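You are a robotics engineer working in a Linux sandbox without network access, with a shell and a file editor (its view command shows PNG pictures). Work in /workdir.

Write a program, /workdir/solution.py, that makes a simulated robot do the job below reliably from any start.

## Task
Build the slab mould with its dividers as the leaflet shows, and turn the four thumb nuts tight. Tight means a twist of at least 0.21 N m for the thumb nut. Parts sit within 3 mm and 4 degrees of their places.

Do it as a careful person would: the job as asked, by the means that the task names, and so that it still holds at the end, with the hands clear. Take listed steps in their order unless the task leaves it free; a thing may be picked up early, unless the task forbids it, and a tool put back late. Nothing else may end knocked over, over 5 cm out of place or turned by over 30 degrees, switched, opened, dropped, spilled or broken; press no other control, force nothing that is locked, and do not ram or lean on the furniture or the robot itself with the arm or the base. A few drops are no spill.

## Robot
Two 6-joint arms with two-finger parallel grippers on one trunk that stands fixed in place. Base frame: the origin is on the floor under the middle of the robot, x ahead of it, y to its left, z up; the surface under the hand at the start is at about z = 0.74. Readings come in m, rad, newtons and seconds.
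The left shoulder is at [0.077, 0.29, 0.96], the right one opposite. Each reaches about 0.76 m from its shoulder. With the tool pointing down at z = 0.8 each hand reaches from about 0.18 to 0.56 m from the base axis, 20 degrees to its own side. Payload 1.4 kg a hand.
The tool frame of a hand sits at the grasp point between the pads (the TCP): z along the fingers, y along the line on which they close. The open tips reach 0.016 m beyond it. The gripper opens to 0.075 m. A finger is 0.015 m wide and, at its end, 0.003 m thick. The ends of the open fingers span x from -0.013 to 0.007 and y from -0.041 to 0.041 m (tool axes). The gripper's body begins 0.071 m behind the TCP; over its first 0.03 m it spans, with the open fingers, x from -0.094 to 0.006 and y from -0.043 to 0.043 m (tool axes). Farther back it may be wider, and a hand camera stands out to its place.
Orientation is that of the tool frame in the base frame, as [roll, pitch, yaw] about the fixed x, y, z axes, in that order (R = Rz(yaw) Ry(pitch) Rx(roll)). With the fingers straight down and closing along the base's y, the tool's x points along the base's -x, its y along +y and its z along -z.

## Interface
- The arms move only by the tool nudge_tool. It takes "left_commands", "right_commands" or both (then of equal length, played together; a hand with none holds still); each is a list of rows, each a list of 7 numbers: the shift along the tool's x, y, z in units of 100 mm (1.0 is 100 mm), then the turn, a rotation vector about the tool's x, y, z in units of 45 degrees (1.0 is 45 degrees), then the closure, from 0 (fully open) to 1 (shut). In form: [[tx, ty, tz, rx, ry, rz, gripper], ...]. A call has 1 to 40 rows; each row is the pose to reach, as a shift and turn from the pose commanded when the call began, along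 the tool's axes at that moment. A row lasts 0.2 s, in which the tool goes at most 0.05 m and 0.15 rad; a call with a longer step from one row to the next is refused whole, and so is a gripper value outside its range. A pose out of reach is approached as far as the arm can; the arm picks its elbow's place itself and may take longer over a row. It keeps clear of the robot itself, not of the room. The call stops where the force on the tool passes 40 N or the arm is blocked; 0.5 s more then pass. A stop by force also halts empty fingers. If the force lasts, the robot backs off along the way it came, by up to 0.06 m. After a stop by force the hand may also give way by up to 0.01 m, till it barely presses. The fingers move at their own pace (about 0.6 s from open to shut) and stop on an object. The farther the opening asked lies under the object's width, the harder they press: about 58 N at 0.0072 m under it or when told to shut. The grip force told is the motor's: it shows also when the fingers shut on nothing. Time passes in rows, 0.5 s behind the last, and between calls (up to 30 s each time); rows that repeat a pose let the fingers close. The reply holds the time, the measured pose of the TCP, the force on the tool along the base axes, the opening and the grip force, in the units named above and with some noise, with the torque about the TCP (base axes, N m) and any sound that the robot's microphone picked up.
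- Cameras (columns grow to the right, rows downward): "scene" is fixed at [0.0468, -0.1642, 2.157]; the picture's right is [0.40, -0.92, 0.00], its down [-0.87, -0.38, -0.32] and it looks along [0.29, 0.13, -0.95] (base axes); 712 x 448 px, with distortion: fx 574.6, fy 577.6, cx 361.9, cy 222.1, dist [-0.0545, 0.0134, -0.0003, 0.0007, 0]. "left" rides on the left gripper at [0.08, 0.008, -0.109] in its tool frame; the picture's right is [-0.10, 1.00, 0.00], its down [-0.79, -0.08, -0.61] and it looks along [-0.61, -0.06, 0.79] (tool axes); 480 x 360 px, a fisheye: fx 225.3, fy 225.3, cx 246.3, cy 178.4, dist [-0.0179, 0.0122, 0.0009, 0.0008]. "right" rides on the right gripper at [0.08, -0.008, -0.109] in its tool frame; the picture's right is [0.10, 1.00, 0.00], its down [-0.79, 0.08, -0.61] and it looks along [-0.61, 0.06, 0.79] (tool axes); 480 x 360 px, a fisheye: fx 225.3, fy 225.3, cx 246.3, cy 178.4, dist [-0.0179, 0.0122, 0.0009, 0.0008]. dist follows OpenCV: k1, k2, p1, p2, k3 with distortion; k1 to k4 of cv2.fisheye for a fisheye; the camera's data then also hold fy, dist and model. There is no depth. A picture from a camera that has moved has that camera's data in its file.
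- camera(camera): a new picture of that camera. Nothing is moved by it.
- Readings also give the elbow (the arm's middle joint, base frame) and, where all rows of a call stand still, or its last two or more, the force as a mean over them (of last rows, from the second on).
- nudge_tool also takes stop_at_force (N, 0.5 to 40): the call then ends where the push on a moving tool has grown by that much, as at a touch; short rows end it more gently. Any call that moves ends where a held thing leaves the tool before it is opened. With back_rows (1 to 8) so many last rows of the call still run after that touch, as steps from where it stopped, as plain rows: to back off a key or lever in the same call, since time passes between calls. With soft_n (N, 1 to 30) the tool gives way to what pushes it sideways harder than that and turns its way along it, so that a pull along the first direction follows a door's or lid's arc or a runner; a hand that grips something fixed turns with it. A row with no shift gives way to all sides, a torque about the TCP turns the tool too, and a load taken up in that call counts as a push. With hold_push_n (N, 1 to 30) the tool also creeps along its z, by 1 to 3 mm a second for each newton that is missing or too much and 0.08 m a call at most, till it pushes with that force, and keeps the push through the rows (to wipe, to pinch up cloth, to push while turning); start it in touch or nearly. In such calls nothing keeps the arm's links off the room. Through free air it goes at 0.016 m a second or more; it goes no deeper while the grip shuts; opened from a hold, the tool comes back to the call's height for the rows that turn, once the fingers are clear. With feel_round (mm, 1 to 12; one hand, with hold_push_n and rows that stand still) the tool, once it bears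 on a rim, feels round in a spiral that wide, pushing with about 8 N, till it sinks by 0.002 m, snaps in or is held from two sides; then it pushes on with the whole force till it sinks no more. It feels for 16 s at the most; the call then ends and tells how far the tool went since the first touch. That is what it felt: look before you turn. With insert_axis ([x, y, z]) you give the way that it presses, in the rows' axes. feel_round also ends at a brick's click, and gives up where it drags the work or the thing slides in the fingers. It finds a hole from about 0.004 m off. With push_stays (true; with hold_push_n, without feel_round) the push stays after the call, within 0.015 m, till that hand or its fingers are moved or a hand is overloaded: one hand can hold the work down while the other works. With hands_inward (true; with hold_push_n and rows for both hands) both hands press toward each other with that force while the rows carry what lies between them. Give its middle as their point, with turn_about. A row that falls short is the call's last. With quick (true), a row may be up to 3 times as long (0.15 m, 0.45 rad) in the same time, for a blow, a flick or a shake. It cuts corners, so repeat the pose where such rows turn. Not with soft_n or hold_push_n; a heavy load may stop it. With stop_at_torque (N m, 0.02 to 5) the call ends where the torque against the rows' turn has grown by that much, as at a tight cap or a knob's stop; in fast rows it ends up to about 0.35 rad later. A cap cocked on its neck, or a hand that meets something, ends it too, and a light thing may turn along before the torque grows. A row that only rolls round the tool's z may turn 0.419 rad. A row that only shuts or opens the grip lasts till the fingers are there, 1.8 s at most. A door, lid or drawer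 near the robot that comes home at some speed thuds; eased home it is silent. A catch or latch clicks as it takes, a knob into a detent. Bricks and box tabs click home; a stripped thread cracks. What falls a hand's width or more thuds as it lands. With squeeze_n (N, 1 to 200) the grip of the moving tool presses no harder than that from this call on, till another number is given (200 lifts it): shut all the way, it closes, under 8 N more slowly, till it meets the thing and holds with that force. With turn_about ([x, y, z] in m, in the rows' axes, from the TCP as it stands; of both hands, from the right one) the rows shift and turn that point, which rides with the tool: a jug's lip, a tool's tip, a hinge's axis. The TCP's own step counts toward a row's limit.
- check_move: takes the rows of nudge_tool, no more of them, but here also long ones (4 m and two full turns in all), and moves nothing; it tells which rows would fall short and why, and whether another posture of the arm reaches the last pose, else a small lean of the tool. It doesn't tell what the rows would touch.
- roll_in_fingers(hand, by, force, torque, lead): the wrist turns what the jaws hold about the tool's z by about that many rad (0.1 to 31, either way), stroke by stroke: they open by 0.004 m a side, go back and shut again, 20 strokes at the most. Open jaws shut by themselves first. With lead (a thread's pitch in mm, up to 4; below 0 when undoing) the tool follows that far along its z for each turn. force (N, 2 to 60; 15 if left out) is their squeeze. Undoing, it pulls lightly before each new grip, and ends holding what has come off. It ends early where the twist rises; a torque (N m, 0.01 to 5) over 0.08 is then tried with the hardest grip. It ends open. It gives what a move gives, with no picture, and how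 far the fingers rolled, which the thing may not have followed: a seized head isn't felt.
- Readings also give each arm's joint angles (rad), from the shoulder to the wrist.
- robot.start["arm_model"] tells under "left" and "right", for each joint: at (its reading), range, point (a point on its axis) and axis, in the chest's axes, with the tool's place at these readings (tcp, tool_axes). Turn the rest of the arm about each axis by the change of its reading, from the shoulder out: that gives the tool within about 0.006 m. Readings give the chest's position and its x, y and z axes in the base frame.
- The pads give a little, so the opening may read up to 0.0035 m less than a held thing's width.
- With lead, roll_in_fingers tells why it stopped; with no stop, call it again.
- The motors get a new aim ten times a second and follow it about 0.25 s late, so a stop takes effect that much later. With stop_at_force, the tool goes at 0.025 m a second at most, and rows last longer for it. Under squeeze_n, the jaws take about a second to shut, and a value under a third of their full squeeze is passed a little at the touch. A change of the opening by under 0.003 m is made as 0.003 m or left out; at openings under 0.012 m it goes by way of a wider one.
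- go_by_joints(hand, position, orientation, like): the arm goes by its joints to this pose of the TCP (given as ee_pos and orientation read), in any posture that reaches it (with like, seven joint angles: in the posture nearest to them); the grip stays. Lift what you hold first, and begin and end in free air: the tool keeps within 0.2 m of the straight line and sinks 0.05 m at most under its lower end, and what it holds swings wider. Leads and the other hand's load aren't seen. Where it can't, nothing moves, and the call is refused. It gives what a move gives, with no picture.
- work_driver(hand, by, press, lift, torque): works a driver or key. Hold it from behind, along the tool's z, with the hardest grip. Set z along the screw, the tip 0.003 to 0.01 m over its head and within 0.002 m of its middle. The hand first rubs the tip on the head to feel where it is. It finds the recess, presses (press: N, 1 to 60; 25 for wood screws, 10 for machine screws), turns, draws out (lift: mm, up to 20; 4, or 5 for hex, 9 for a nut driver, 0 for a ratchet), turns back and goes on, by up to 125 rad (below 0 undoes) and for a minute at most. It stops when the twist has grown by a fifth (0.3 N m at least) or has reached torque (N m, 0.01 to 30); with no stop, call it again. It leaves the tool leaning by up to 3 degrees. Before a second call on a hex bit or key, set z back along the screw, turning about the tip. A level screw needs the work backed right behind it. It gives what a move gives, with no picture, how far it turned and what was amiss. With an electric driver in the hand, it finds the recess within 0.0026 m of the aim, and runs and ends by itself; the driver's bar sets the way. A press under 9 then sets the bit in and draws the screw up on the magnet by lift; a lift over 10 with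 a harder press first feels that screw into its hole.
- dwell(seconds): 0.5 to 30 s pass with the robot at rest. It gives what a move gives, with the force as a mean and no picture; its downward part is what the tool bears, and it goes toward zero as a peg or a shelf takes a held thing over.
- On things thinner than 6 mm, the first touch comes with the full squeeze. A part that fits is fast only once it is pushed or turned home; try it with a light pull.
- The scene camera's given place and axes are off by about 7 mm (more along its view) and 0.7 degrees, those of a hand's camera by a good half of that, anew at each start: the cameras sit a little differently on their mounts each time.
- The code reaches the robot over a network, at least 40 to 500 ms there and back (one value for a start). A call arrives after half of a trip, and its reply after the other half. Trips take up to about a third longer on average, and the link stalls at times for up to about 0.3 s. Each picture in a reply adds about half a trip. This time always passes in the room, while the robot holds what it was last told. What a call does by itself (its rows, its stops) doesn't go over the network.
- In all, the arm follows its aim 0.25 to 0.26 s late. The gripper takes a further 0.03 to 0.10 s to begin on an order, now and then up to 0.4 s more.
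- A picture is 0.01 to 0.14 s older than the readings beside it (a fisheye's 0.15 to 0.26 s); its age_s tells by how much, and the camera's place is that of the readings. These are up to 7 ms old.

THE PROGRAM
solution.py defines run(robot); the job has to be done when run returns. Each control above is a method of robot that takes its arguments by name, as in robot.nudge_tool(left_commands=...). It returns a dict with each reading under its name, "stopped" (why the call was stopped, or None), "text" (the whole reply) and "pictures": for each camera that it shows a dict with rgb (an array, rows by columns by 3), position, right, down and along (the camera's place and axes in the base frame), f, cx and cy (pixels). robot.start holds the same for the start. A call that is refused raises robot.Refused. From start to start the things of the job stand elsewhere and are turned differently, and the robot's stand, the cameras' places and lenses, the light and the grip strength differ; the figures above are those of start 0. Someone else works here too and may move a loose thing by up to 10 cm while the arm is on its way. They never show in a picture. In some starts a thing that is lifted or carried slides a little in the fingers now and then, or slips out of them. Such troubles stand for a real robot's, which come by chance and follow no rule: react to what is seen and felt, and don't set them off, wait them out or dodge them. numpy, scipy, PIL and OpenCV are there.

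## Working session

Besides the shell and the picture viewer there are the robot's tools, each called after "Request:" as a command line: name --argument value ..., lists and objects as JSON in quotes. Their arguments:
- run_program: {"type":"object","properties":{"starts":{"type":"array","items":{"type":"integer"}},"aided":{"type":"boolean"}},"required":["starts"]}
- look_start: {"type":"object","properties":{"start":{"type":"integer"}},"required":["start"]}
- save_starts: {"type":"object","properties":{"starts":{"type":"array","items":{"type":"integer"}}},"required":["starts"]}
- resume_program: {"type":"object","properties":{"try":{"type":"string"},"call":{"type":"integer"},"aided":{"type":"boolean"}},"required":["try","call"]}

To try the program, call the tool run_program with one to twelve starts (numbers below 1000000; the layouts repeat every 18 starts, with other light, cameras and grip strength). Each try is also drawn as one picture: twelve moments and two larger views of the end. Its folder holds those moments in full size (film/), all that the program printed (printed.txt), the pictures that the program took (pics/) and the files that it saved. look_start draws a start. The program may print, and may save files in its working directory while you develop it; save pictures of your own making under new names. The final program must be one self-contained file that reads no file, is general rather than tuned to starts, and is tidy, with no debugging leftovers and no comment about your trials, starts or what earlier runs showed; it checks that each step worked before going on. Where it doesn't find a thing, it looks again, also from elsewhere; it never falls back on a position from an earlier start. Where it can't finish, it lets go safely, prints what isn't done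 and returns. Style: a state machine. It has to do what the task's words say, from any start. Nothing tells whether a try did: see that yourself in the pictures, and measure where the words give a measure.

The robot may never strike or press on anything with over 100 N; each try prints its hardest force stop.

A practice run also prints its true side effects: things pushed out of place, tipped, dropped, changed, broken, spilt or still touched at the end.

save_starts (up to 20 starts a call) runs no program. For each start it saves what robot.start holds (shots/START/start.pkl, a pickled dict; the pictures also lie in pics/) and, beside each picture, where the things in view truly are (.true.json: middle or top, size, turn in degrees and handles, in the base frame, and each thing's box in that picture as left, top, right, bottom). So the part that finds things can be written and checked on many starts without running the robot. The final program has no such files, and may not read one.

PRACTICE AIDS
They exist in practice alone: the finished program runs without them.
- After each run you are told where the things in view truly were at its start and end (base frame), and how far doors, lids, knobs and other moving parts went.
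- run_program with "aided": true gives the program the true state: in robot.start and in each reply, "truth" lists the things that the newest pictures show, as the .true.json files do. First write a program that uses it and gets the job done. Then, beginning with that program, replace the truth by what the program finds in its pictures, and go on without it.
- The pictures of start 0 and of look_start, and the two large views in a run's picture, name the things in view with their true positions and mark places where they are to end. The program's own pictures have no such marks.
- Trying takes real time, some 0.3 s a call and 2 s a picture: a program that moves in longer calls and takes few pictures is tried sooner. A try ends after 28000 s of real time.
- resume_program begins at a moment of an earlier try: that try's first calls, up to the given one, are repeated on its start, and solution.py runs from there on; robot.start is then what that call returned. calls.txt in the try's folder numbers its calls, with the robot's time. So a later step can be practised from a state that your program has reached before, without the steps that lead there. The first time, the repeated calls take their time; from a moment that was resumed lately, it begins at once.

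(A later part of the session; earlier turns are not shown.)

```bash
cd /workdir; cat src/g_plan.py
```

```text
# ---------------------------------------------------------------- choosing grasps, places and viewpoints

LIFT = 0.042
HAND_OVER_LIFT = 0.07
LEEWAY = 0.05
# How high over its seat a part meets the rest of the mould, and how high it is brought in.
ENTRY = {END_WALL: 0.073, SIDE_WALL: 0.045, LONG_DIVIDER: 0.045, SHORT_DIVIDER: 0.045, BAR: 0.028, NUT: 0.016}
HOVER = {shape: 0.085 if shape is SIDE_WALL else height + 0.02 for shape, height in ENTRY.items()}
STEADY = (END_WALL, SIDE_WALL, BAR, NUT)
NUT_OPENING = 0.056
RACK_SHIFT, RACK_TURN = 0.042, 24.5 * DEG

# In the thing's frame: the tool as the open hand reaches for it and once the pads have squared it up, and the
# way from which the hand comes. The span is the thing's width between the pads.
Hold = collections.namedtuple("Hold", "awkward reach hold way span opening")
Grasp = collections.namedtuple("Grasp", Hold._fields + ("cost", "arm", "thing", "place"))


def cost_of(grasp):
    return grasp.cost if grasp else 40


def thickness(shape):
    return 0.028 if shape is NUT else shape.size[1]


def turns(shape):
    """The turns about the upright that leave a part the same."""
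    return spin(Z, np.arange(0, 360, {NUT: 20, END_WALL: 360}.get(shape, 180)) * DEG)


def pinch(yaw, along, tips, tilt):
    """Tool poses that straddle a long thing, with the fingertips at a height."""
    height = tips + 0.016 * np.cos(tilt) + 0.0055 * np.abs(np.sin(tilt))
    return planar(0, 0, height, yaw) @ slide(X, along - 0.006 * np.sin(tilt)) @ spin(Y, -tilt) @ DOWN


def awkwardness(along, tilt):
    return (along / 0.04) ** 2 + ((tilt - 5 * DEG) / (30 * DEG)) ** 2


@functools.cache
def upright_holds(shape):
    """Ways to take a thing from its top."""
    is_round = shape in (NUT, STUD)
    yaw, along, tilt, lean = grid(np.arange(0, 360, 20 if is_round else 180) * DEG,
                                  [0.0] if is_round else np.linspace(-1, 1, 21) * (shape.high[0] - 0.014),
                                  np.arange(-25, 51, 5) * DEG, np.arange(-40, 41, 8) * DEG if shape is END_WALL else [0.0])
    tips = {NUT: 4, BAR: 2.5, STUD: 66}.get(shape, 22) * MM
    hold, span = pinch(yaw, along, tips, tilt), np.full(len(yaw), thickness(shape))
    reach = slide(Z, tips + 0.011) @ spin(X, lean) @ slide(Z, -tips - 0.011) @ hold
    return Hold(awkwardness(along, tilt) + np.abs(lean) / (6 * DEG), reach, hold, np.tile(Z, (len(yaw), 1)), span,
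                span + 0.022 + 0.025 * np.abs(np.sin(lean)))


def end_holds(shape):
    """Ways to take a thing from its top that leave room for the other hand."""
    holds = upright_holds(shape)
    reach = apply(holds.hold, [-0.02, 0, -0.08])[:, 0]
    return holds._replace(awkward=holds.awkward / 4 + 3 - 30 * np.minimum(np.abs(reach), 0.1))


@functools.cache
def any_holds(shape):
    """Ways to take a part from any side."""
    if shape is NUT:
        yaw, tilt = grid(np.arange(0, 360, 15) * DEG, np.arange(0, 360, 15) * DEG)
        hold, span = planar(*NUT_HEAD, yaw) @ spin(Y, tilt) @ slide(Z, 0.0135) @ DOWN, np.full(len(yaw), thickness(NUT))
        return Hold(np.sin(tilt) ** 2, hold, hold, -hold[:, :3, 2], span, span + 0.022)
    alongs = np.array([0, -10, 10, -36, 36, -44, 44, -80, 80]) * MM
    quarter, yaw, along, tilt, depth = grid(np.arange(4), [0, np.pi], alongs[np.abs(alongs) < shape.high[0] - 0.014],
                                            np.arange(-20, 51, 10) * DEG, np.array([3.3, 7, 11, 20]) * MM)
    side, span = frame(shape.middle) @ spin(X, quarter * np.pi / 2), shape.size[1 + quarter % 2]
    hold = side @ pinch(yaw, along, shape.size[2 - quarter % 2] / 2 - depth, tilt)
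    return Hold(awkwardness(along, tilt) + 4 - 200 * depth, hold, hold, side[:, :3, 2], span, span + 0.022)


@contextlib.contextmanager
def supposing(node, T):
    before, node.T = node.T, T
    try:
        yield
    finally:
        node.T = before


class Planner(Finder):
    """Chooses how to hold things, where to put them and from where to look at them."""

    def __init__(self, robot):
        super().__init__(robot)
        self.restlessness = 0.0

    def loose(self, shape):
        """The parts of a kind that are not on the base, the nearest first."""
        parts = [thing for thing in self.things if thing.shape is shape and thing.parent is not self.base]
        return sorted(parts, key=lambda thing: thing.world()[0, 3])

    def empty_seats(self, shape):
        placed = [thing.T[:3, 3] for thing in self.things if thing.shape is shape and thing.parent is self.base]
        return [seat for seat in SEATS[shape] if all(norm((seat[:3, 3] - at)[:2]) > 0.01 for at in placed)]

    def stands(self, thing):
        return thing.T[2, 3] < TABLE + 0.003 and tilt_of(thing.T) < 5 * DEG

    def ease(self, arm, poses, lift=LIFT, way=Z):
        """The leeway at tool poses and on the way to them."""
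        return np.minimum(leeway(arm.posture(poses)), leeway(arm.posture(slide(way, lift) @ poses)))

    def elbow_room(self, arm, pose, openings, ignore, lift=LIFT, way=Z, astray=0.0):
        """The least room that the hand has as it comes to the pose and shuts, if it goes so far astray."""
        poses = slide(way, np.linspace(0, lift, 3)) @ pose
        if astray:
            poses = np.concatenate([slide(axis, astray) @ poses[:2] for axis in (X, -X, Y, -Y)])
        return self.room(arm, arm.posture(poses), openings, ignore, laden=False, shy=False).min()

    def clearance(self, thing, poses, ignore=()):
        """How far the thing, with what it carries, would stand from all else at each of the poses."""
        family = self.family(thing)
        points = np.vstack([apply(inv(thing.world()) @ node.world(), node.shape.filling(0.015)) for node in family])
        others = [body for body in self.things + self.obstacles[1:] if body not in family and body not in ignore]
        return gaps(apply(poses, points), others).min(-1)

    # ------------------------------------------------------------ grasps

    def choose_grasp(self, thing, places, lift=LIFT, arms=None, extra=0.0, holds=upright_holds):
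        """The handiest grasp that takes the thing to one of the places, or None; each place may cost extra."""
        holds, T = holds(thing.shape), thing.world()
        ways, options = holds.way @ T[:3, :3].T, []
        for arm in arms or self.arms:
            start = self.ease(arm, T @ holds.reach, LIFT, ways)
            some = np.flatnonzero((start > LEEWAY) & (ways[:, 2] > 0.4))
            some = some[np.argsort(holds.awkward[some])[:max(40000 // len(places), 200)]]
            if len(some):
                ease = np.minimum(start[some], self.ease(arm, places[:, None] @ holds.hold[some], lift))
                cost = holds.awkward[some] + 4 * (1 - ways[some, 2]) + 0.25 / np.clip(ease, LEEWAY, 0.8) + np.reshape(extra, (-1, 1))
                cost += self.random.uniform(0, self.restlessness, len(some))
                cost[ease < LEEWAY] = np.inf
                options += [(cost[p, g], arm, some[g], p) for g in range(len(some))
                            for p in np.argsort(cost[:, g])[:8] if cost[p, g] < np.inf]
        ignore = [thing, self.base] if thing.shape is STUD else [thing]

        @functools.cache
        def can_take(arm, g, astray):
            return self.elbow_room(arm, T @ holds.reach[g], (holds.span[g], holds.opening[g]), ignore, LIFT, ways[g], astray) > 0

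        @functools.cache
        def can_place(arm, g, p, astray):
            return self.elbow_room(arm, places[p] @ holds.hold[g], holds.span[g] + np.array([0, 0.013]), ignore, lift, Z, astray) > 0

        best = None
        for cost, arm, g, p in sorted(options, key=lambda option: option[0]):
            if best and cost > best.cost or can_take.cache_info().misses + can_place.cache_info().misses > (120 if best else 700):
                break
            if can_take(arm, g, 0) and can_place(arm, g, p, 0):
                cost += 2.5 * (not can_take(arm, g, 0.004)) + 1.5 * (not can_place(arm, g, p, 0.002))
                if not best or cost < best.cost:
                    best = Grasp(*(values[g] for values in holds), cost, arm, thing, places[p])
        return best

    def seat_poses(self, shape):
        return np.concatenate([self.base.world() @ seat @ turns(shape) for seat in self.empty_seats(shape)])

    def grasp_for_seat(self, thing):
        return self.choose_grasp(thing, self.seat_poses(thing.shape), HOVER[thing.shape])

    def pair_off(self, parts):
        """Shares the empty seats out among parts of one kind; returns a grasp for each, or None where there is none."""
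        shape = parts[0].shape
        grasps = [[self.choose_grasp(part, seat @ turns(shape), HOVER[shape], extra=3 * norm((seat - part.world())[:3, 3]))
                   for seat in self.base.world() @ self.empty_seats(shape)] for part in parts]
        pairs = linear_sum_assignment([[cost_of(grasp) ** 2 for grasp in row] for row in grasps])
        return [grasps[part][seat] for part, seat in zip(*pairs)]

    def choose_place(self, arm, places, lift=LIFT, favourite=None):
        """The handiest of the places for the part that the arm holds, or None."""
        tools = places @ inv(arm.held.T)
        ease, openings = self.ease(arm, tools, lift), (arm.span, arm.span + 0.008)
        liking = ease + (0 if favourite is None else norm((places - favourite)[:, :3, 3]) < 0.01)
        return next((places[i] for i in np.argsort(-liking)[:40]
                     if ease[i] > 0 and self.elbow_room(arm, tools[i], openings, [], lift) > -0.002), None)

    def spots(self, thing, margin):
        """Poses at which the thing could stand free on the table or, if it is an end wall, on the base's plate."""
        low, high = self.patch
        x, y, yaw = self.random.uniform((*low, -np.pi), (*high, np.pi), (8000, 3)).T
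        poses = planar(x, y, TABLE, yaw)
        feet = apply(poses, thing.shape.filling(1))
        on_table = np.all((feet[..., :2] > low) & (feet[..., :2] < high), (1, 2))
        on_plate = np.all(np.abs(apply(inv(self.base.world()), feet)[..., :2]) < BASE.high[:2], (1, 2)) & (thing.shape is END_WALL)
        poses[:, 2, 3] += on_plate * PLATE * MM
        poses, on_plate = poses[on_table], on_plate[on_table]
        return poses[self.clearance(thing, raised(poses, on_plate * 1.1 * margin)) > margin]

    def grasp_for_regrasp(self, thing):
        """A grasp that sets the thing down where it can be taken afresh for a seat."""
        holds, spots = upright_holds(thing.shape), self.spots(thing, 0.02)
        hold = holds.hold[holds.awkward < 0.5]
        seats = self.seat_poses(thing.shape)
        ease = np.max([np.minimum(self.ease(arm, spots[:, None] @ hold),
                                  self.ease(arm, seats[:, None] @ hold, HOVER[thing.shape]).max(0)).max(1) for arm in self.arms], 0)
        spots = spots[ease > 0.12][:100]
        while len(spots):
            grasp = self.choose_grasp(thing, spots, extra=2 * norm(spots[:, :3, 3] - thing.world()[:3, 3]))
            if grasp is None:
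                break
            with supposing(thing, grasp.place):
                onward = self.grasp_for_seat(thing)
            if cost_of(onward) < 4:
                return grasp
            spots = spots[norm(twist(inv(grasp.place) @ spots) * [20, 20, 20, 1, 1, 1]) > 0.7]
        return None

    def grasp_for_hand_over(self, thing):
        """A grasp that just lifts the thing, however it lies."""
        lifted = raised(thing.world(), 0.06)[None]
        options = [self.choose_grasp(thing, lifted, 0.01, holds=holds) for holds in (end_holds, any_holds)]
        return min(options, key=cost_of)

    def choose_hand_over(self, giver, seats):
        """A grasp by which the other hand takes the held part by its top, with the part's place in the air, or None."""
        part, taker, holds = giver.held, self.other(giver), upright_holds(giver.held.shape)
        some = np.flatnonzero((holds.awkward < 6) & (holds.opening == holds.opening.min()))
        hand = np.vstack([finger_points(side, holds.span[0], holds.opening.min()) for side in (-1, 1)] + LIMB_POINTS[:4])
        gap = gaps(apply(part.world() @ holds.hold[some], hand), giver.standing(giver.q)[:5]).min(1)
        some, gap = some[gap > 0.004], gap[gap > 0.004]
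        x, y, z, yaw, pitch, roll = self.random.uniform((0.28, -0.15, 0.9, -np.pi, -0.5, -2), (0.45, 0.15, 1.0, np.pi, 0.5, 2), (20000, 6)).T
        places = planar(x, y, z, yaw) @ spin(Y, pitch) @ spin(X, roll)
        giving = self.ease(giver, places @ inv(part.T), 0.05, -(places @ inv(part.T))[:, :3, 2])
        places, giving = places[giving > 0.15][:400], giving[giving > 0.15][:400]
        if not len(some) or not len(places):
            return None
        ease = np.minimum(self.ease(taker, places[:, None] @ holds.hold[some], HAND_OVER_LIFT, places[:, None, :3, 2]), giving[:, None])
        onward = self.ease(taker, seats[:, None] @ holds.hold[some], HOVER[part.shape]).max(0)
        cost = holds.awkward[some] + 0.04 / np.minimum(gap, 0.025) + 0.6 / np.clip(ease, 0.01, 0.5) + 0.3 / np.clip(onward, 0.03, 0.3)
        for p, g in zip(*np.unravel_index(np.argsort(cost, None)[:150], cost.shape)):
            q = giver.posture(places[p] @ inv(part.T))
            way = taker.posture(places[p] @ slide(Z, np.array([0, HAND_OVER_LIFT])) @ holds.hold[some[g]])
            rooms = [self.room(arm, postures, [WIDEST], [part], shy=False).min() for arm, postures in ((giver, q), (taker, way))]
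            apart = min(gaps(taker.cloud(way), giver.standing(q)[5:-1]).min(), gaps(giver.cloud([q]), taker.standing(way[0])[5:]).min())
            if ease[p, g] > 0.1 and min(rooms) > 0.02 and apart > 0.02:
                return Grasp(*(values[some[g]] for values in holds), cost[p, g], taker, part, places[p])
        return None

    # ------------------------------------------------------------ bringing things within reach

    def base_goal(self):
        """Where the base has to stand for both arms to reach all of the mould, or None if it stands well."""
        def strain(poses):
            studs = apply(poses, np.pad(STUDS, ((0, 0), (0, 1))) * MM)
            far = np.array([norm((studs - arm.root[:3, 3])[..., :2]) for arm in self.arms])
            return np.maximum(far.min(0).max(-1), 0.47) + 0.25 * np.maximum(far.max((0, -1)), 0.62)

        T = self.base.world()
        x, y, turn = grid(np.arange(-0.16, 0.001, 0.005), np.arange(-0.08, 0.081, 0.01), np.linspace(0, 1, 3))
        goals = planar(T[0, 3] + x, T[1, 3] + y, TABLE, yaw_of(T) - turn * wrap(yaw_of(T) - np.pi / 2, np.pi))
        goals = goals[apply(goals, BASE.filling(1))[..., 0].min(1) > self.patch[0][0] - 0.018]
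        cost = strain(goals) + 0.1 * norm(goals[:, :3, 3] - T[:3, 3])
        for i in np.argsort(cost):
            if cost[i] > strain(T) - 0.012:
                break
            if self.way_is_free(self.base, goals[i]):
                return goals[i]
        return None

    def movable_nuts(self):
        return self.loose(NUT) if self.restlessness < 2 else []

    def way_is_free(self, thing, goal):
        """Whether the thing can slide to the goal without meeting anything that cannot be put aside."""
        room = self.clearance(thing, between(thing.world(), goal, np.linspace(0, 1, 7)), self.movable_nuts())
        return room.min() > min(room[0] - 0.002, 0.012) and room[-1] > 0.014

    def rack_goal(self, rack):
        """A place near by from which all of the rack's load can be taken to the mould, or None if it stands well."""
        def ease(poses):
            least = []
            for part in parts:
                holds = upright_holds(part.shape)
                tools = (poses @ part.T)[:, None] @ holds.reach[holds.awkward < 3][::3]
                least.append(np.max([self.ease(arm, tools).max(1) for arm in self.arms], 0))
            return np.minimum(np.min(least, 0), 0.3)

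        def bother(pose):
            with supposing(rack, pose):
                kinds = [list(kind) for _, kind in itertools.groupby(parts, lambda part: part.shape)]
                return max(cost_of(grasp) for kind in kinds for grasp in self.pair_off(kind)) - 15 * ease(pose[None])[0]

        T, parts, first = rack.world(), self.members(rack), self.first_places[rack]
        best = (bother(T) - 2, None)
        x, y, turn = grid(np.arange(-0.04, 0.001, 0.008), np.arange(-0.03, 0.031, 0.01), np.arange(-24, 25, 4) * DEG)
        goals = planar(T[0, 3] + x, T[1, 3] + y, TABLE, yaw_of(T) + turn)
        near = (norm((goals - first)[:, :2, 3]) < RACK_SHIFT) & (np.abs(wrap(yaw_of(goals) - yaw_of(first))) < RACK_TURN)
        goals = goals[near][np.argsort((np.hypot(x, y) + 0.1 * np.abs(turn))[near] - ease(goals[near]))]
        for goal in itertools.islice((goal for goal in goals if self.way_is_free(rack, goal)), 0, 24, 3):
            if best[0] < 0:
                break
            best = min(best, (bother(goal), goal), key=lambda option: option[0])
        return best[1]

    def choose_handles(self, thing, goal):
        """Grasps by which to slide the thing to the goal: the base by its two near studs, a rack by one of its parts."""
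        def grasp(handle, arms=None):
            return self.choose_grasp(handle, (goal @ inv(thing.T) @ handle.world())[None], arms=arms)

        if thing is self.base:
            studs = sorted((Node(frame((x * MM, y * MM, 0)), thing, STUD) for x, y in STUDS), key=lambda stud: stud.world()[0, 3])
            grasps = [grasp(stud, [arm]) for stud, arm in zip(sorted(studs[:2], key=lambda stud: -stud.world()[1, 3]), self.arms)]
            return grasps if all(grasps) else []
        parts = sorted(self.members(thing), key=lambda part: part.world()[0, 3])
        return list(itertools.islice(filter(None, map(grasp, parts)), 1))

    def nuts_in_way(self, thing, goal):
        way = [Node(T @ inv(thing.world()) @ node.world(), shape=node.shape)
               for T in between(thing.world(), goal, np.linspace(0, 1, 6)) for node in self.family(thing)]
        return [nut for nut in self.movable_nuts() if gaps(nut.world()[:3, 3], way) < 0.026], way

    def grasp_for_parking(self, part, way):
        """A grasp that puts the part aside, clear of the way: on a roomy spot near by, or else on a tighter one."""
        for margin, least in ((0.022, 0.2), (0.014, 0.1), (0.008, -0.2)):
            spots = self.spots(part, margin)
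            spots = spots[(gaps(spots[:, :3, 3], way) > 0.02 + margin) & (spots[:, 2, 3] < TABLE + MM)]
            spots = spots[np.max([self.ease(arm, raised(spots, 0.02) @ DOWN) for arm in self.arms], 0) > least][:150]
            grasp = len(spots) and self.choose_grasp(part, spots, extra=2 * norm((spots - part.world())[:, :3, 3]))
            if grasp:
                return grasp
        return None

    def swings(self, part, footing):
        """Ways to swing one end of a long part nearer, as (end, motions): the handier the grasp afterwards, the earlier."""
        options = []
        for end in (-1, 1):
            pivot, cost = footing @ slide(X, -0.89 * end * part.shape.high[0]), 30
            for angle in np.arange(44, 7, -6) * DEG:
                swing = pivot @ spin(Z, np.linspace(0, -end * angle, 5)) @ inv(pivot)
                if self.clearance(part, swing[2:] @ part.T).min() > 0.003:
                    with supposing(part, swing[-1] @ part.T):
                        grasp = self.grasp_for_seat(part) if part.shape is BAR and self.stands(part) else self.grasp_for_hand_over(part)
                    cost = grasp.cost + 5 * angle if grasp else max(cost, 15) + 1
                    options.append((cost, end, swing))
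        return [option[1:] for option in sorted(options, key=lambda option: option[0])]

    def choose_hook(self, part):
        """(arm, tool poses, the part's new pose) to swing one end of a far part nearer with a fingertip behind it."""
        corners = apply(part.world(), part.shape.filling(1))
        if part.parent or part.shape is NUT or corners[:, 2].min() > TABLE + 0.003:
            return None
        footing = planar(*corners.mean(0)[:2], TABLE, wrap(yaw_of(part.T) + np.pi / 2, np.pi) - np.pi / 2)
        length, width, height = apply(inv(footing), corners).max(0)
        along, aside, pitch, righting, roll = grid(np.linspace(0.4, 0.8, 5), np.arange(-40, 41, 10) * DEG,
                                                   np.arange(15, 56, 5) * DEG, [0, 15 * DEG], np.arange(-105, 106, 15) * DEG)
        awkward = ((aside / 0.5) ** 2 + (pitch / 0.7) ** 2 + ((aside - roll) % np.pi - np.pi / 2) ** 2
                   + ((along - 0.65) / 0.24) ** 2)
        tips = footing @ planar(0, width + 0.006, max(height - 0.0065, 0.0025), 0)
        hands = spin(Y, np.outer(np.linspace(0, 1, 5), righting) - pitch) @ DOWN @ spin(Z, roll) @ slide(Z, -0.016)
        for (end, swing), arm in itertools.product(self.swings(part, footing), self.arms):
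            tools = swing[:, None] @ tips @ planar(end * along * length, 0, 0, np.pi / 2 + aside) @ hands
            ease = self.ease(arm, tools[::2], 0.03).min(0)
            some = np.flatnonzero(ease > LEEWAY)
            for i in some[np.argsort(awkward[some] + 0.1 / np.minimum(ease[some], 0.4))[:100]]:
                if self.room(arm, arm.posture(tools[:, i]), [0], [part], shy=False).min() > -0.0005:
                    return arm, inv(part.T) @ tools[:, i], swing[-1] @ part.T
        return None

    def choose_strokes(self, nut):
        """An arm and tool poses round the nut, in the base's frame, in the order of a stroke that tightens it."""
        yaws, best = np.arange(144) * -5 * DEG, (0, None, None)
        for arm, tilt in itertools.product(self.arms, np.arange(0, 41, 8) * DEG):
            poses = frame(nut.T[:3, 3] * [1, 1, 0]) @ pinch(yaws, 0.0, (NUT_SEAT + 5) * MM, tilt)
            tools = self.base.world() @ poses
            good = self.ease(arm, tools, 0.004) > 0.06
            good[good] = self.room(arm, arm.posture(tools[good]), (thickness(NUT), NUT_OPENING), [nut], laden=False, shy=False) > 0
            for usable, run in itertools.groupby(range(len(yaws)), good.__getitem__):
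                run = list(run)
                swing = np.abs(np.diff(arm.posture(tools[run])[:, :5], axis=0)).sum(0).max()
                worth = usable * len(run) * np.exp(-2 * tilt) / (1 + swing / 2)
                if worth > best[0] and len(run) > 6:
                    best = (worth, arm, poses[run])
        if best[1] is None:
            raise Trouble("no hand can turn the thumb nut")
        return best[1:]

    # ------------------------------------------------------------ viewpoints

    def viewpoint(self, arm, points, busy=(), facing=None, nearest=0.15):
        """A posture from which the camera sees the points, clear of the other arm at its busy postures."""
        other = self.other(arm)
        round_about, steep, far, right, up, roll = self.random.uniform(
            (-np.pi, 0.2, nearest, -0.5, 0.1, -np.pi), (np.pi, 1.15, nearest + 0.3, 0.5, 0.55, np.pi), (8000, 6)).T
        cameras = (frame(points.mean(0)) @ spin(Z, round_about) @ spin(Y, steep) @ slide(Z, far) @ DOWN
                   @ spin(Z, roll) @ spin(Y, right) @ spin(X, -up))
        q = np.vstack([arm.aimed(), arm.posture(cameras @ inv(arm.camera.T))])
        q = q[(leeway(q) > 0.1) | (np.arange(len(q)) == 0)]
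        cameras = arm.frames(q)[:, 6] @ arm.camera.T
        pixels = arm.lens.project(apply(inv(cameras), points))
        across, down = np.moveaxis(pixels - arm.lens.centre, -1, 0)
        sight = points - cameras[:, None, :3, 3]
        worth = arm.lens.inside(pixels, 22) * (np.abs(across) > 45 + 1.2 * down) / np.maximum(norm(sight), nearest)
        if facing is not None:
            worth = worth * (0.4 + np.minimum(np.abs(unit(sight) @ facing), 0.6))
        worth = worth * (0.8 + 0.2 * np.exp(-3 * norm(q - arm.aimed())))[:, None] * np.exp(-0.08 * norm(q - arm.aimed()))[:, None]
        limbs = [limb for posture in (busy if len(busy) else [other.q]) for limb in other.standing(posture)]
        bodies = [thing for thing in self.things if thing is not other.held] + limbs
        best = (0, None)
        for i in np.argsort(-worth.sum(1))[:500]:
            if worth[i].sum() <= best[0]:
                break
            if gaps(arm.cloud([q[i]]), limbs, 0.1).min() > 0.045 + 0.03 * min(self.restlessness, 1.5):
                score = worth[i] @ (first_hit(cameras[i, :3, 3], points, bodies)[0] > 0.96)
                if score > best[0] and self.room(arm, q[i], [arm.opening], shy=False) > 0.02:
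                    best = (score, q[i])
        if best[1] is None:
            raise Trouble("there is no place to look from")
        note("viewpoint", arm.hand, round(best[0] / len(points), 2), best[1].round(2))  #dbg
        return best[1]
```

```bash
cd /workdir; cat src/h_hand.py
```

```text
# ---------------------------------------------------------------- handling parts

# Where each hand looks from at first: place, yaw, pitch and opening.
SURVEY = [(0.36, 0.10, 0.99, -10, 20, WIDEST), (0.48, 0.27, 0.97, 0, 30, 0.04), (0.32, 0.33, 0.99, 0, 0, 0.0)]
IN_HAND = sigma((2, 0.2, 2), (0.3, 1.5, 0.3))
CREEP = sigma((1, 0.03, 1), (0.05, 0.7, 0.05))
SET_DOWN = sigma((3, 3, 0.3), (0.2, 0.2, 2))
IN_SEAT = sigma((1, 1, 2), (1, 1, 0.5))
SEATED = 0.0028
DIP = 0.007
AMPLE_TORQUE = 0.45


def between_pads(T):
    """The tool pose that a grasp asks for, in the tool's frame, once the pads have squared the part up."""
    for _ in range(3):
        T = frame(turn=np.cross(T[:3, 1], Y)) @ T
    return slide(Y, -T[1, 3]) @ T


def upright(T, level):
    return planar(T[0, 3], T[1, 3], level, yaw_of(T))


class Handler(Planner):
    """Takes things, watches them in the hand and sets them in their places."""

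    # ------------------------------------------------------------ looking for things

    def survey_views(self):
        views = []
        for arm in self.arms:
            for x, y, z, yaw, pitch, opening in SURVEY:
                pose = planar(x, y * arm.side, z, yaw * arm.side * DEG) @ spin(Y, -pitch * DEG) @ DOWN
                pose = pose @ untwist(self.random.uniform(-1, 1, 6) * sigma(20, 10) * min(self.restlessness, 1))
                arm.opening = 0 if arm.held else opening
                self.travel(arm, within_limits(arm.posture(pose)))
                views.append(self.kept(self.photograph(arm, gauge=arm.opening > 0)))
        return views + [self.kept(self.photograph())]

    def face(self, arm, points, **options):
        """Takes an empty hand to where its camera sees the points."""
        arm.opening = 0
        self.travel(arm, self.viewpoint(arm, points, **options))

    def search(self, thing):
        """Finds a thing that has moved or fallen: round its last place first, then all over the table."""
        last, family, anyhow = thing.world(), self.family(thing), thing.shape in SEATS
        points = apply(upright(last, TABLE), np.stack(grid([-0.1, 0, 0.1], [-0.1, 0, 0.1], [0.03]), 1))
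        views = []
        for arm in self.arms:
            if not arm.held:
                self.face(arm, points, nearest=0.22)
                views.append(self.photograph(arm))
                self.observe(views[-1:], skip=family)
                self.kept(views[-1])
                self.travel(arm, self.home(arm))
        if not self.locate(thing, views + [self.kept(self.photograph())], around(thing, 0.27), anyhow):
            views += self.survey_views()
            self.observe(views, within=3, skip=family)
            if not self.locate(thing, views, WORK_AREA, anyhow):
                raise Trouble(f"the {thing.shape.name} is not in sight")

    def search_in_hand(self, arm):
        """Finds how a part has slid between the pads."""
        part, other = arm.held, self.other(arm)
        self.face(other, apply(part.world(), part.shape.filling(1)), facing=arm.T[:3, 1])
        views = [self.photograph(each) for each in self.arms]
        x, z, turn = grid(np.linspace(-0.02, 0.02, 11), np.linspace(-0.02, 0.02, 11), np.linspace(-60, 60, 31) * DEG)
        poses = slide(X, x) @ slide(Z, z) @ spin(Y, turn) @ part.T
        known = [thing for thing in self.things if thing is not part]
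        merit = sum(Clues(view, part.shape, known).merit(arm.T @ poses) for view in views)
        if not self.try_places(part, views, [(T, as_seen_from(T, 2 * IN_HAND)) for T in poses[np.argsort(-merit)[:4]]], 1):
            raise Trouble(f"the {part.shape.name} is not seen in the hand")

    def doubt(self, thing, times):
        """Allows for the thing to have shifted a little."""
        whole = thing.chain()[-1]
        if whole in self.arms:
            self.belief.loosen(thing, times * as_seen_from(thing.T, CREEP))
        else:
            self.belief.loosen(whole, times * self.lying_doubt(whole))
        if whole.shape in RACK_LOADS:
            self.belief.loosen(thing, IN_RACK)

    def behold(self, things, arms, times=1):
        """Looks at things, and searches wider for those that are not quite where they were."""
        views = [self.photograph(arm) for arm in arms]
        for reaches in (NEAR_SEARCH, WIDE_SEARCH):
            for thing in things:
                self.doubt(thing, times)
            seen = self.observe(views, reaches=reaches)
            if set(seen) & set(self.family(self.base)):
                seen += [thing for thing in things if self.base in thing.chain()]
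            seen += [arm.held for arm in self.arms if arm.held and arm.held.shape is NUT]
            things, times = [thing for thing in things if thing not in seen], 6
            if not things:
                return
        self.missing += things
        raise Trouble(f"the {things[0].shape.name} is not where it was")

    # ------------------------------------------------------------ taking and letting go

    def come_down(self, arm, thing, pose, opening, lift=LIFT, way=Z):
        """Brings the hand to a pose in the thing's frame, looking at the thing as it comes."""
        def short_by(distance):
            return thing.world() @ slide(way, distance) @ pose

        arm.opening = opening
        self.travel(arm, arm.posture(short_by(lift)))
        for distance in (0.62 * lift, 0):
            self.behold([thing], [arm])
            if self.straight(arm, short_by(distance), stride=0.01, stop_at_force=GUARD_FORCE):
                raise Trouble("the hand has met something")
        if not self.settle(arm, short_by(0), 1.5 * MM, 2):
            raise Trouble("the hand has met something")

    def shut_on(self, grasps, squeeze=200):
        self.grip([grasp.arm for grasp in grasps], 0, squeeze)
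        note("gripped", [round(grasp.arm.width / MM, 1) for grasp in grasps])  #dbg
        for grasp in grasps:
            if not -min(3.6 * MM, grasp.span / 2) < grasp.arm.width - grasp.span < 3 * MM:
                raise Trouble(f"the {grasp.thing.shape.name} is not between the fingers")

    def take_hold(self, grasp):
        """Shuts the hand on a part; a thin one that lies flat is felt for and held gently."""
        arm, thing = grasp.arm, grasp.thing
        by_edges = grasp.span > 0.04
        if by_edges:
            self.straight(arm, thing.world() @ slide(grasp.way, -0.002) @ grasp.reach, stride=0.002, stop_at_force=6)
        self.shut_on([grasp], 30 if by_edges else 200)
        thing.T = between_pads(inv(arm.T) @ thing.world() @ grasp.reach) @ inv(grasp.hold)
        thing.parent, arm.held, arm.span = arm, thing, arm.width
        self.belief.loosen(thing, as_seen_from(thing.T, IN_HAND), keep=0)

    def pick_up(self, grasp):
        arm, thing = grasp.arm, grasp.thing
        self.make_way(arm, *(thing.world() @ slide(grasp.way, [0, LIFT]) @ grasp.reach))
        self.come_down(arm, thing, grasp.reach, grasp.opening, LIFT, grasp.way)
        self.take_hold(grasp)
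        self.rise(arm, 0.07)
        self.behold([thing], [arm])

    def hand_over(self, grasp):
        taker, giver, part = grasp.arm, self.other(grasp.arm), grasp.thing
        self.travel(taker, self.home(taker))
        self.travel(giver, giver.posture(grasp.place @ inv(part.T)))
        self.come_down(taker, part, grasp.reach, grasp.opening, HAND_OVER_LIFT)
        self.take_hold(grasp)
        giver.held = None
        self.grip([giver], giver.span + 0.02)
        self.rise(giver, 0.06, -giver.T[:3, 2])
        self.travel(giver, self.home(giver))
        self.behold([part], [taker], 2)

    def bring(self, arm, pose, tolerance=0.7 * MM, tries=3):
        """Brings the held part to a pose; returns whether its way was free."""
        return self.settle(arm, pose @ inv(arm.held.T), tolerance, tries)

    def lower(self, arm, pose, force=14, stride=0.005, turn=0.04):
        """Takes the held part toward a pose till it meets resistance; returns how far above that it has stayed."""
        self.straight(arm, pose @ inv(arm.held.T), stride=stride, turn=turn, stop_at_force=force)
        return self.misfit(arm.held, pose)[:, 2].mean()

    def misfit(self, part, pose):
        """How far the part's corners lie from where they would at the pose."""
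        corners = NUT_HEAD[None] if part.shape is NUT else part.shape.filling(1)
        return apply(part.world(), corners) - apply(pose, corners)

    def let_go(self, arm, parent, lift=LIFT):
        part = arm.held
        self.relax([arm])
        part.attach(parent)
        arm.held = None
        self.grip([arm], arm.span + 0.014)
        self.rise(arm, lift)

    def set_down(self, arm, place):
        """Stands the held part on the table or on the plate."""
        part = arm.held
        self.make_way(arm, place @ inv(part.T))
        self.travel(arm, arm.posture(raised(place, 0.03) @ inv(part.T)))
        self.behold([part], [arm])
        self.bring(arm, raised(place, 0.008), 1.5 * MM, 2)
        self.lower(arm, raised(place, -0.002), force=8)
        self.let_go(arm, None)
        part.T = upright(part.T, place[2, 3])
        self.belief.loosen(part, SET_DOWN, keep=0)
        self.behold([part], [arm])

    def lay_down(self, arm):
        """Puts the held part on a free spot, just as it is tilted."""
        def lowest():
            return apply(part.world(), part.shape.filling(1))[:, 2].min()

        part = arm.held
        place = self.choose_place(arm, self.spots(part, 0.04) @ inv(upright(part.world(), lowest())) @ part.world(), 0.03)
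        if place is not None:
            self.travel(arm, arm.posture(raised(place, 0.03) @ inv(part.T)))
        self.lower(arm, raised(part.world(), TABLE - lowest()), force=8)
        self.let_go(arm, None)
        self.missing.insert(0, part)

    def back_off(self, arm):
        """Takes a hand up and, if it holds no part, home."""
        if not arm.held and arm.opening < arm.width - 2 * MM:
            self.grip([arm], min(arm.width + 0.013, WIDEST))
        if arm.T[2, 3] < TABLE + 0.15:
            self.rise(arm, TABLE + 0.15 - arm.T[2, 3])
        if not arm.held:
            self.travel(arm, self.home(arm), False)

    # ------------------------------------------------------------ bringing things within reach

    def drag(self, thing, grasps, goal):
        """Slides a thing over the table by its handles."""
        first, arms = grasps[0], [grasp.arm for grasp in grasps]
        self.make_way(first.arm, first.thing.world() @ first.reach, first.place @ first.hold)
        for grasp in grasps:
            self.come_down(grasp.arm, grasp.thing, grasp.reach, grasp.opening)
        self.shut_on(grasps)
        holds = {arm: inv(thing.T) @ arm.T for arm in arms}
        for _ in range(2):
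            self.follow({arm: self.line(arm, goal @ holds[arm]) for arm in arms}, stride=0.008, turn=0.03)
            note("dragged", [(arm.lag() / MM).round(1) for arm in arms], [self.reply[arm.hand + "_wrist_force"] for arm in arms])  #dbg
        self.relax(arms)
        thing.T = upright(between(*(arm.T @ inv(holds[arm]) for arm in (arms[0], arms[-1])), 0.5), TABLE)
        if thing.shape in RACK_LOADS:
            self.belief.loosen(first.thing, 3 * IN_RACK)
        self.grip(arms, first.opening)
        self.follow({arm: self.line(arm, raised(arm.T, LIFT)) for arm in arms}, stride=0.02)
        self.behold([first.thing], arms, 4)

    def hook(self, part, arm, sweep, outcome):
        self.make_way(arm, *(part.T @ sweep), raised(part.T @ sweep[-1], 0.04))
        self.come_down(arm, part, sweep[0], 0, 0.03, part.T[2, :3])
        self.straight(arm, *(part.T @ sweep[1:]), stride=0.008, turn=0.04)
        self.rise(arm, 0.04)
        part.T = outcome
        self.missing.append(part)

    # ------------------------------------------------------------ building

    def insert(self, arm, seat, end):
        """Lowers the held part into its seat, with the other hand's camera looking on; returns whether it went in."""
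        part, other = arm.held, self.other(arm)
        shape, entry = part.shape, ENTRY[part.shape]

        def over(height, shift=0.0, dip=0.0):
            return self.base.world() @ seat @ frame((shift * end, 0, height), (0, end * dip / shape.high[0], 0))

        tools, cameras = np.array([over(HOVER[shape]), over(entry), over(0)]) @ inv(part.T), [arm]
        if shape is NUT:
            self.make_way(arm, *tools)
        self.travel(arm, arm.posture(tools[0]))
        if shape is not NUT:
            self.face(other, apply(over(entry + 0.008), shape.filling(1)), busy=arm.posture(tools), facing=over(0)[:3, 1])
            cameras.append(other)
        self.behold([part, self.base], cameras)
        self.bring(arm, over(entry + 0.01), tries=2)
        self.behold([part], cameras)
        if shape in (END_WALL, BAR, NUT):
            entered = self.thread(arm, over, entry)
        else:
            entered = self.slot(arm, over, entry, cameras)
        if entered and shape is not NUT:
            entered = self.press_home(arm, over(0), cameras)
        if entered:
            self.let_go(arm, self.base, 0.012 if shape is NUT else LIFT)
        else:
            self.relax([arm])
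            self.rise(arm, over(HOVER[shape])[2, 3] - part.world()[2, 3])
        return entered

    def thread(self, arm, over, entry):
        """Starts a part with holes on its studs."""
        self.bring(arm, over(entry + 0.002), 1 * MM)
        short = self.lower(arm, over(entry - 0.009), force=9, stride=0.002)
        note("threaded", round(short / MM, 1), (twist(inv(over(entry - 0.009)) @ arm.held.world()) / sigma(1, 1)).round(1), (arm.lag() / MM).round(1), self.reply[arm.hand + "_wrist_force"])  #dbg
        return short < 0.005

    def slot(self, arm, over, entry, cameras):
        """Starts a wall or divider: one end dips in and is pushed against its stop, which lets the other end follow."""
        self.bring(arm, over(entry + DIP + 0.002, -0.002, DIP))
        if self.lower(arm, over(entry - 0.001, -0.002, DIP), force=9, stride=0.003) > 0.005:
            return False
        self.bring(arm, over(entry - 0.001, 0.003, DIP))
        note("pushed", (twist(inv(over(entry - 0.001, 0, DIP)) @ arm.held.world()) / sigma(1, 1)).round(1), (arm.lag() / MM).round(1), self.reply[arm.hand + "_wrist_force"])  #dbg
        self.lower(arm, over(entry - 0.01, 0.0015), force=9, stride=0.002, turn=0.015)
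        self.behold([arm.held], cameras, 3)
        note("slotted", (twist(inv(over(entry - 0.01)) @ arm.held.world()) / sigma(1, 1)).round(1), (arm.lag() / MM).round(1), self.reply[arm.hand + "_wrist_force"])  #dbg
        return self.misfit(arm.held, over(0))[:, 2].max() < entry - 0.003

    def press_home(self, arm, pose, cameras):
        """Lowers a part that has been started all the way; where it sticks, the hand eases off and looks."""
        for _ in range(3):
            self.relax([arm])
            short = self.lower(arm, raised(pose, -0.002)) - 0.002
            note("lowered", round(short / MM, 1), (twist(inv(pose) @ arm.held.world()) / sigma(1, 1)).round(1), (arm.lag() / MM).round(1), self.reply[arm.hand + "_wrist_force"])  #dbg
            if short > 0.0015:
                self.behold([arm.held], cameras, 3)
            if self.misfit(arm.held, pose)[:, 2].max() < SEATED:
                return True
        return False

    # ------------------------------------------------------------ the thumb nuts

    def twist_felt(self, arm):
        return self.reply[arm.hand + "_ft_torque"][2]

    def reach_for_nut(self, nut):
        """Brings an open hand round a nut on its stud; returns the arm and the postures of a stroke."""
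        arm, stroke = self.choose_strokes(nut)
        arm.opening = NUT_OPENING
        if norm(arm.T[:2, 3] - nut.world()[:2, 3]) < 0.02:
            self.rise(arm, 0.02)
        self.make_way(arm, *(self.base.world() @ stroke[::6]))
        self.come_down(arm, nut, inv(nut.T) @ stroke[0], NUT_OPENING, 0.025)
        return arm, self.base.world() @ stroke

    def roll(self, arm, poses, **options):
        return self.follow({arm: arm.posture(poses)}, stride=0.02, turn=0.36, quick=True, **options)

    def grip_nut(self, arm, nut, squeeze):
        self.grip([arm], 0, squeeze)
        if abs(arm.width - thickness(NUT)) > 4 * MM:
            self.missing.append(nut)
            raise Trouble("the thumb nut is not between the fingers")

    def screw_down(self, nut):
        """Runs the nut down with a light grip, then tightens it with a firm one; returns the twist that it took."""
        arm, stroke = self.reach_for_nut(nut)
        turned = 0
        while turned < 9 * 2 * np.pi:
            self.grip_nut(arm, nut, 14)
            cut = self.roll(arm, raised(stroke, -1.5 * MM), stop_at_torque=0.12)
            reached = np.argmin(norm(arm.posture(stroke) - arm.q))
            turned += reached * 5 * DEG
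            felt = self.twist_felt(arm)
            note("stroke", round(turned / 2 / np.pi, 2), cut and "cut", felt, ((arm.aimed() - arm.q) * 1e3).round())  #dbg
            self.grip([arm], NUT_OPENING)
            self.roll(arm, stroke[reached::-1])
            if cut or felt > 0.15:
                felt = self.tighten(arm, nut, stroke)
                if felt >= AMPLE_TORQUE:
                    self.rise(arm, 0.03)
                    return felt
        raise Trouble("the thumb nut does not get tight")

    def tighten(self, arm, nut, stroke):
        """Turns on in small steps until the twist is ample; returns the twist felt."""
        first = max(len(stroke) // 2 - 6, 0)
        self.roll(arm, stroke[:first + 1])
        self.grip_nut(arm, nut, 200)
        angle = felt = 0
        while felt < AMPLE_TORQUE and angle < min(60, 5 * len(stroke[first + 1:])) * DEG:
            angle += (4 if felt < 0.2 else 2) * DEG
            self.follow({arm: arm.posture(between(stroke[first], stroke[first + 1], angle / (5 * DEG)))[None]}, stride=0.01, rest=3)
            felt = self.twist_felt(arm)
            note("  tighten", round(angle / DEG, 1), felt, ((arm.aimed() - arm.q) * 1e3).round(), round(yaw_of(arm.T) / DEG, 1), self.reply[arm.hand + "_wrist_force"])  #dbg
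        self.relax([arm])
        self.grip([arm], NUT_OPENING)
        if felt < AMPLE_TORQUE:
            self.roll(arm, stroke[first::-1])
        return felt
```

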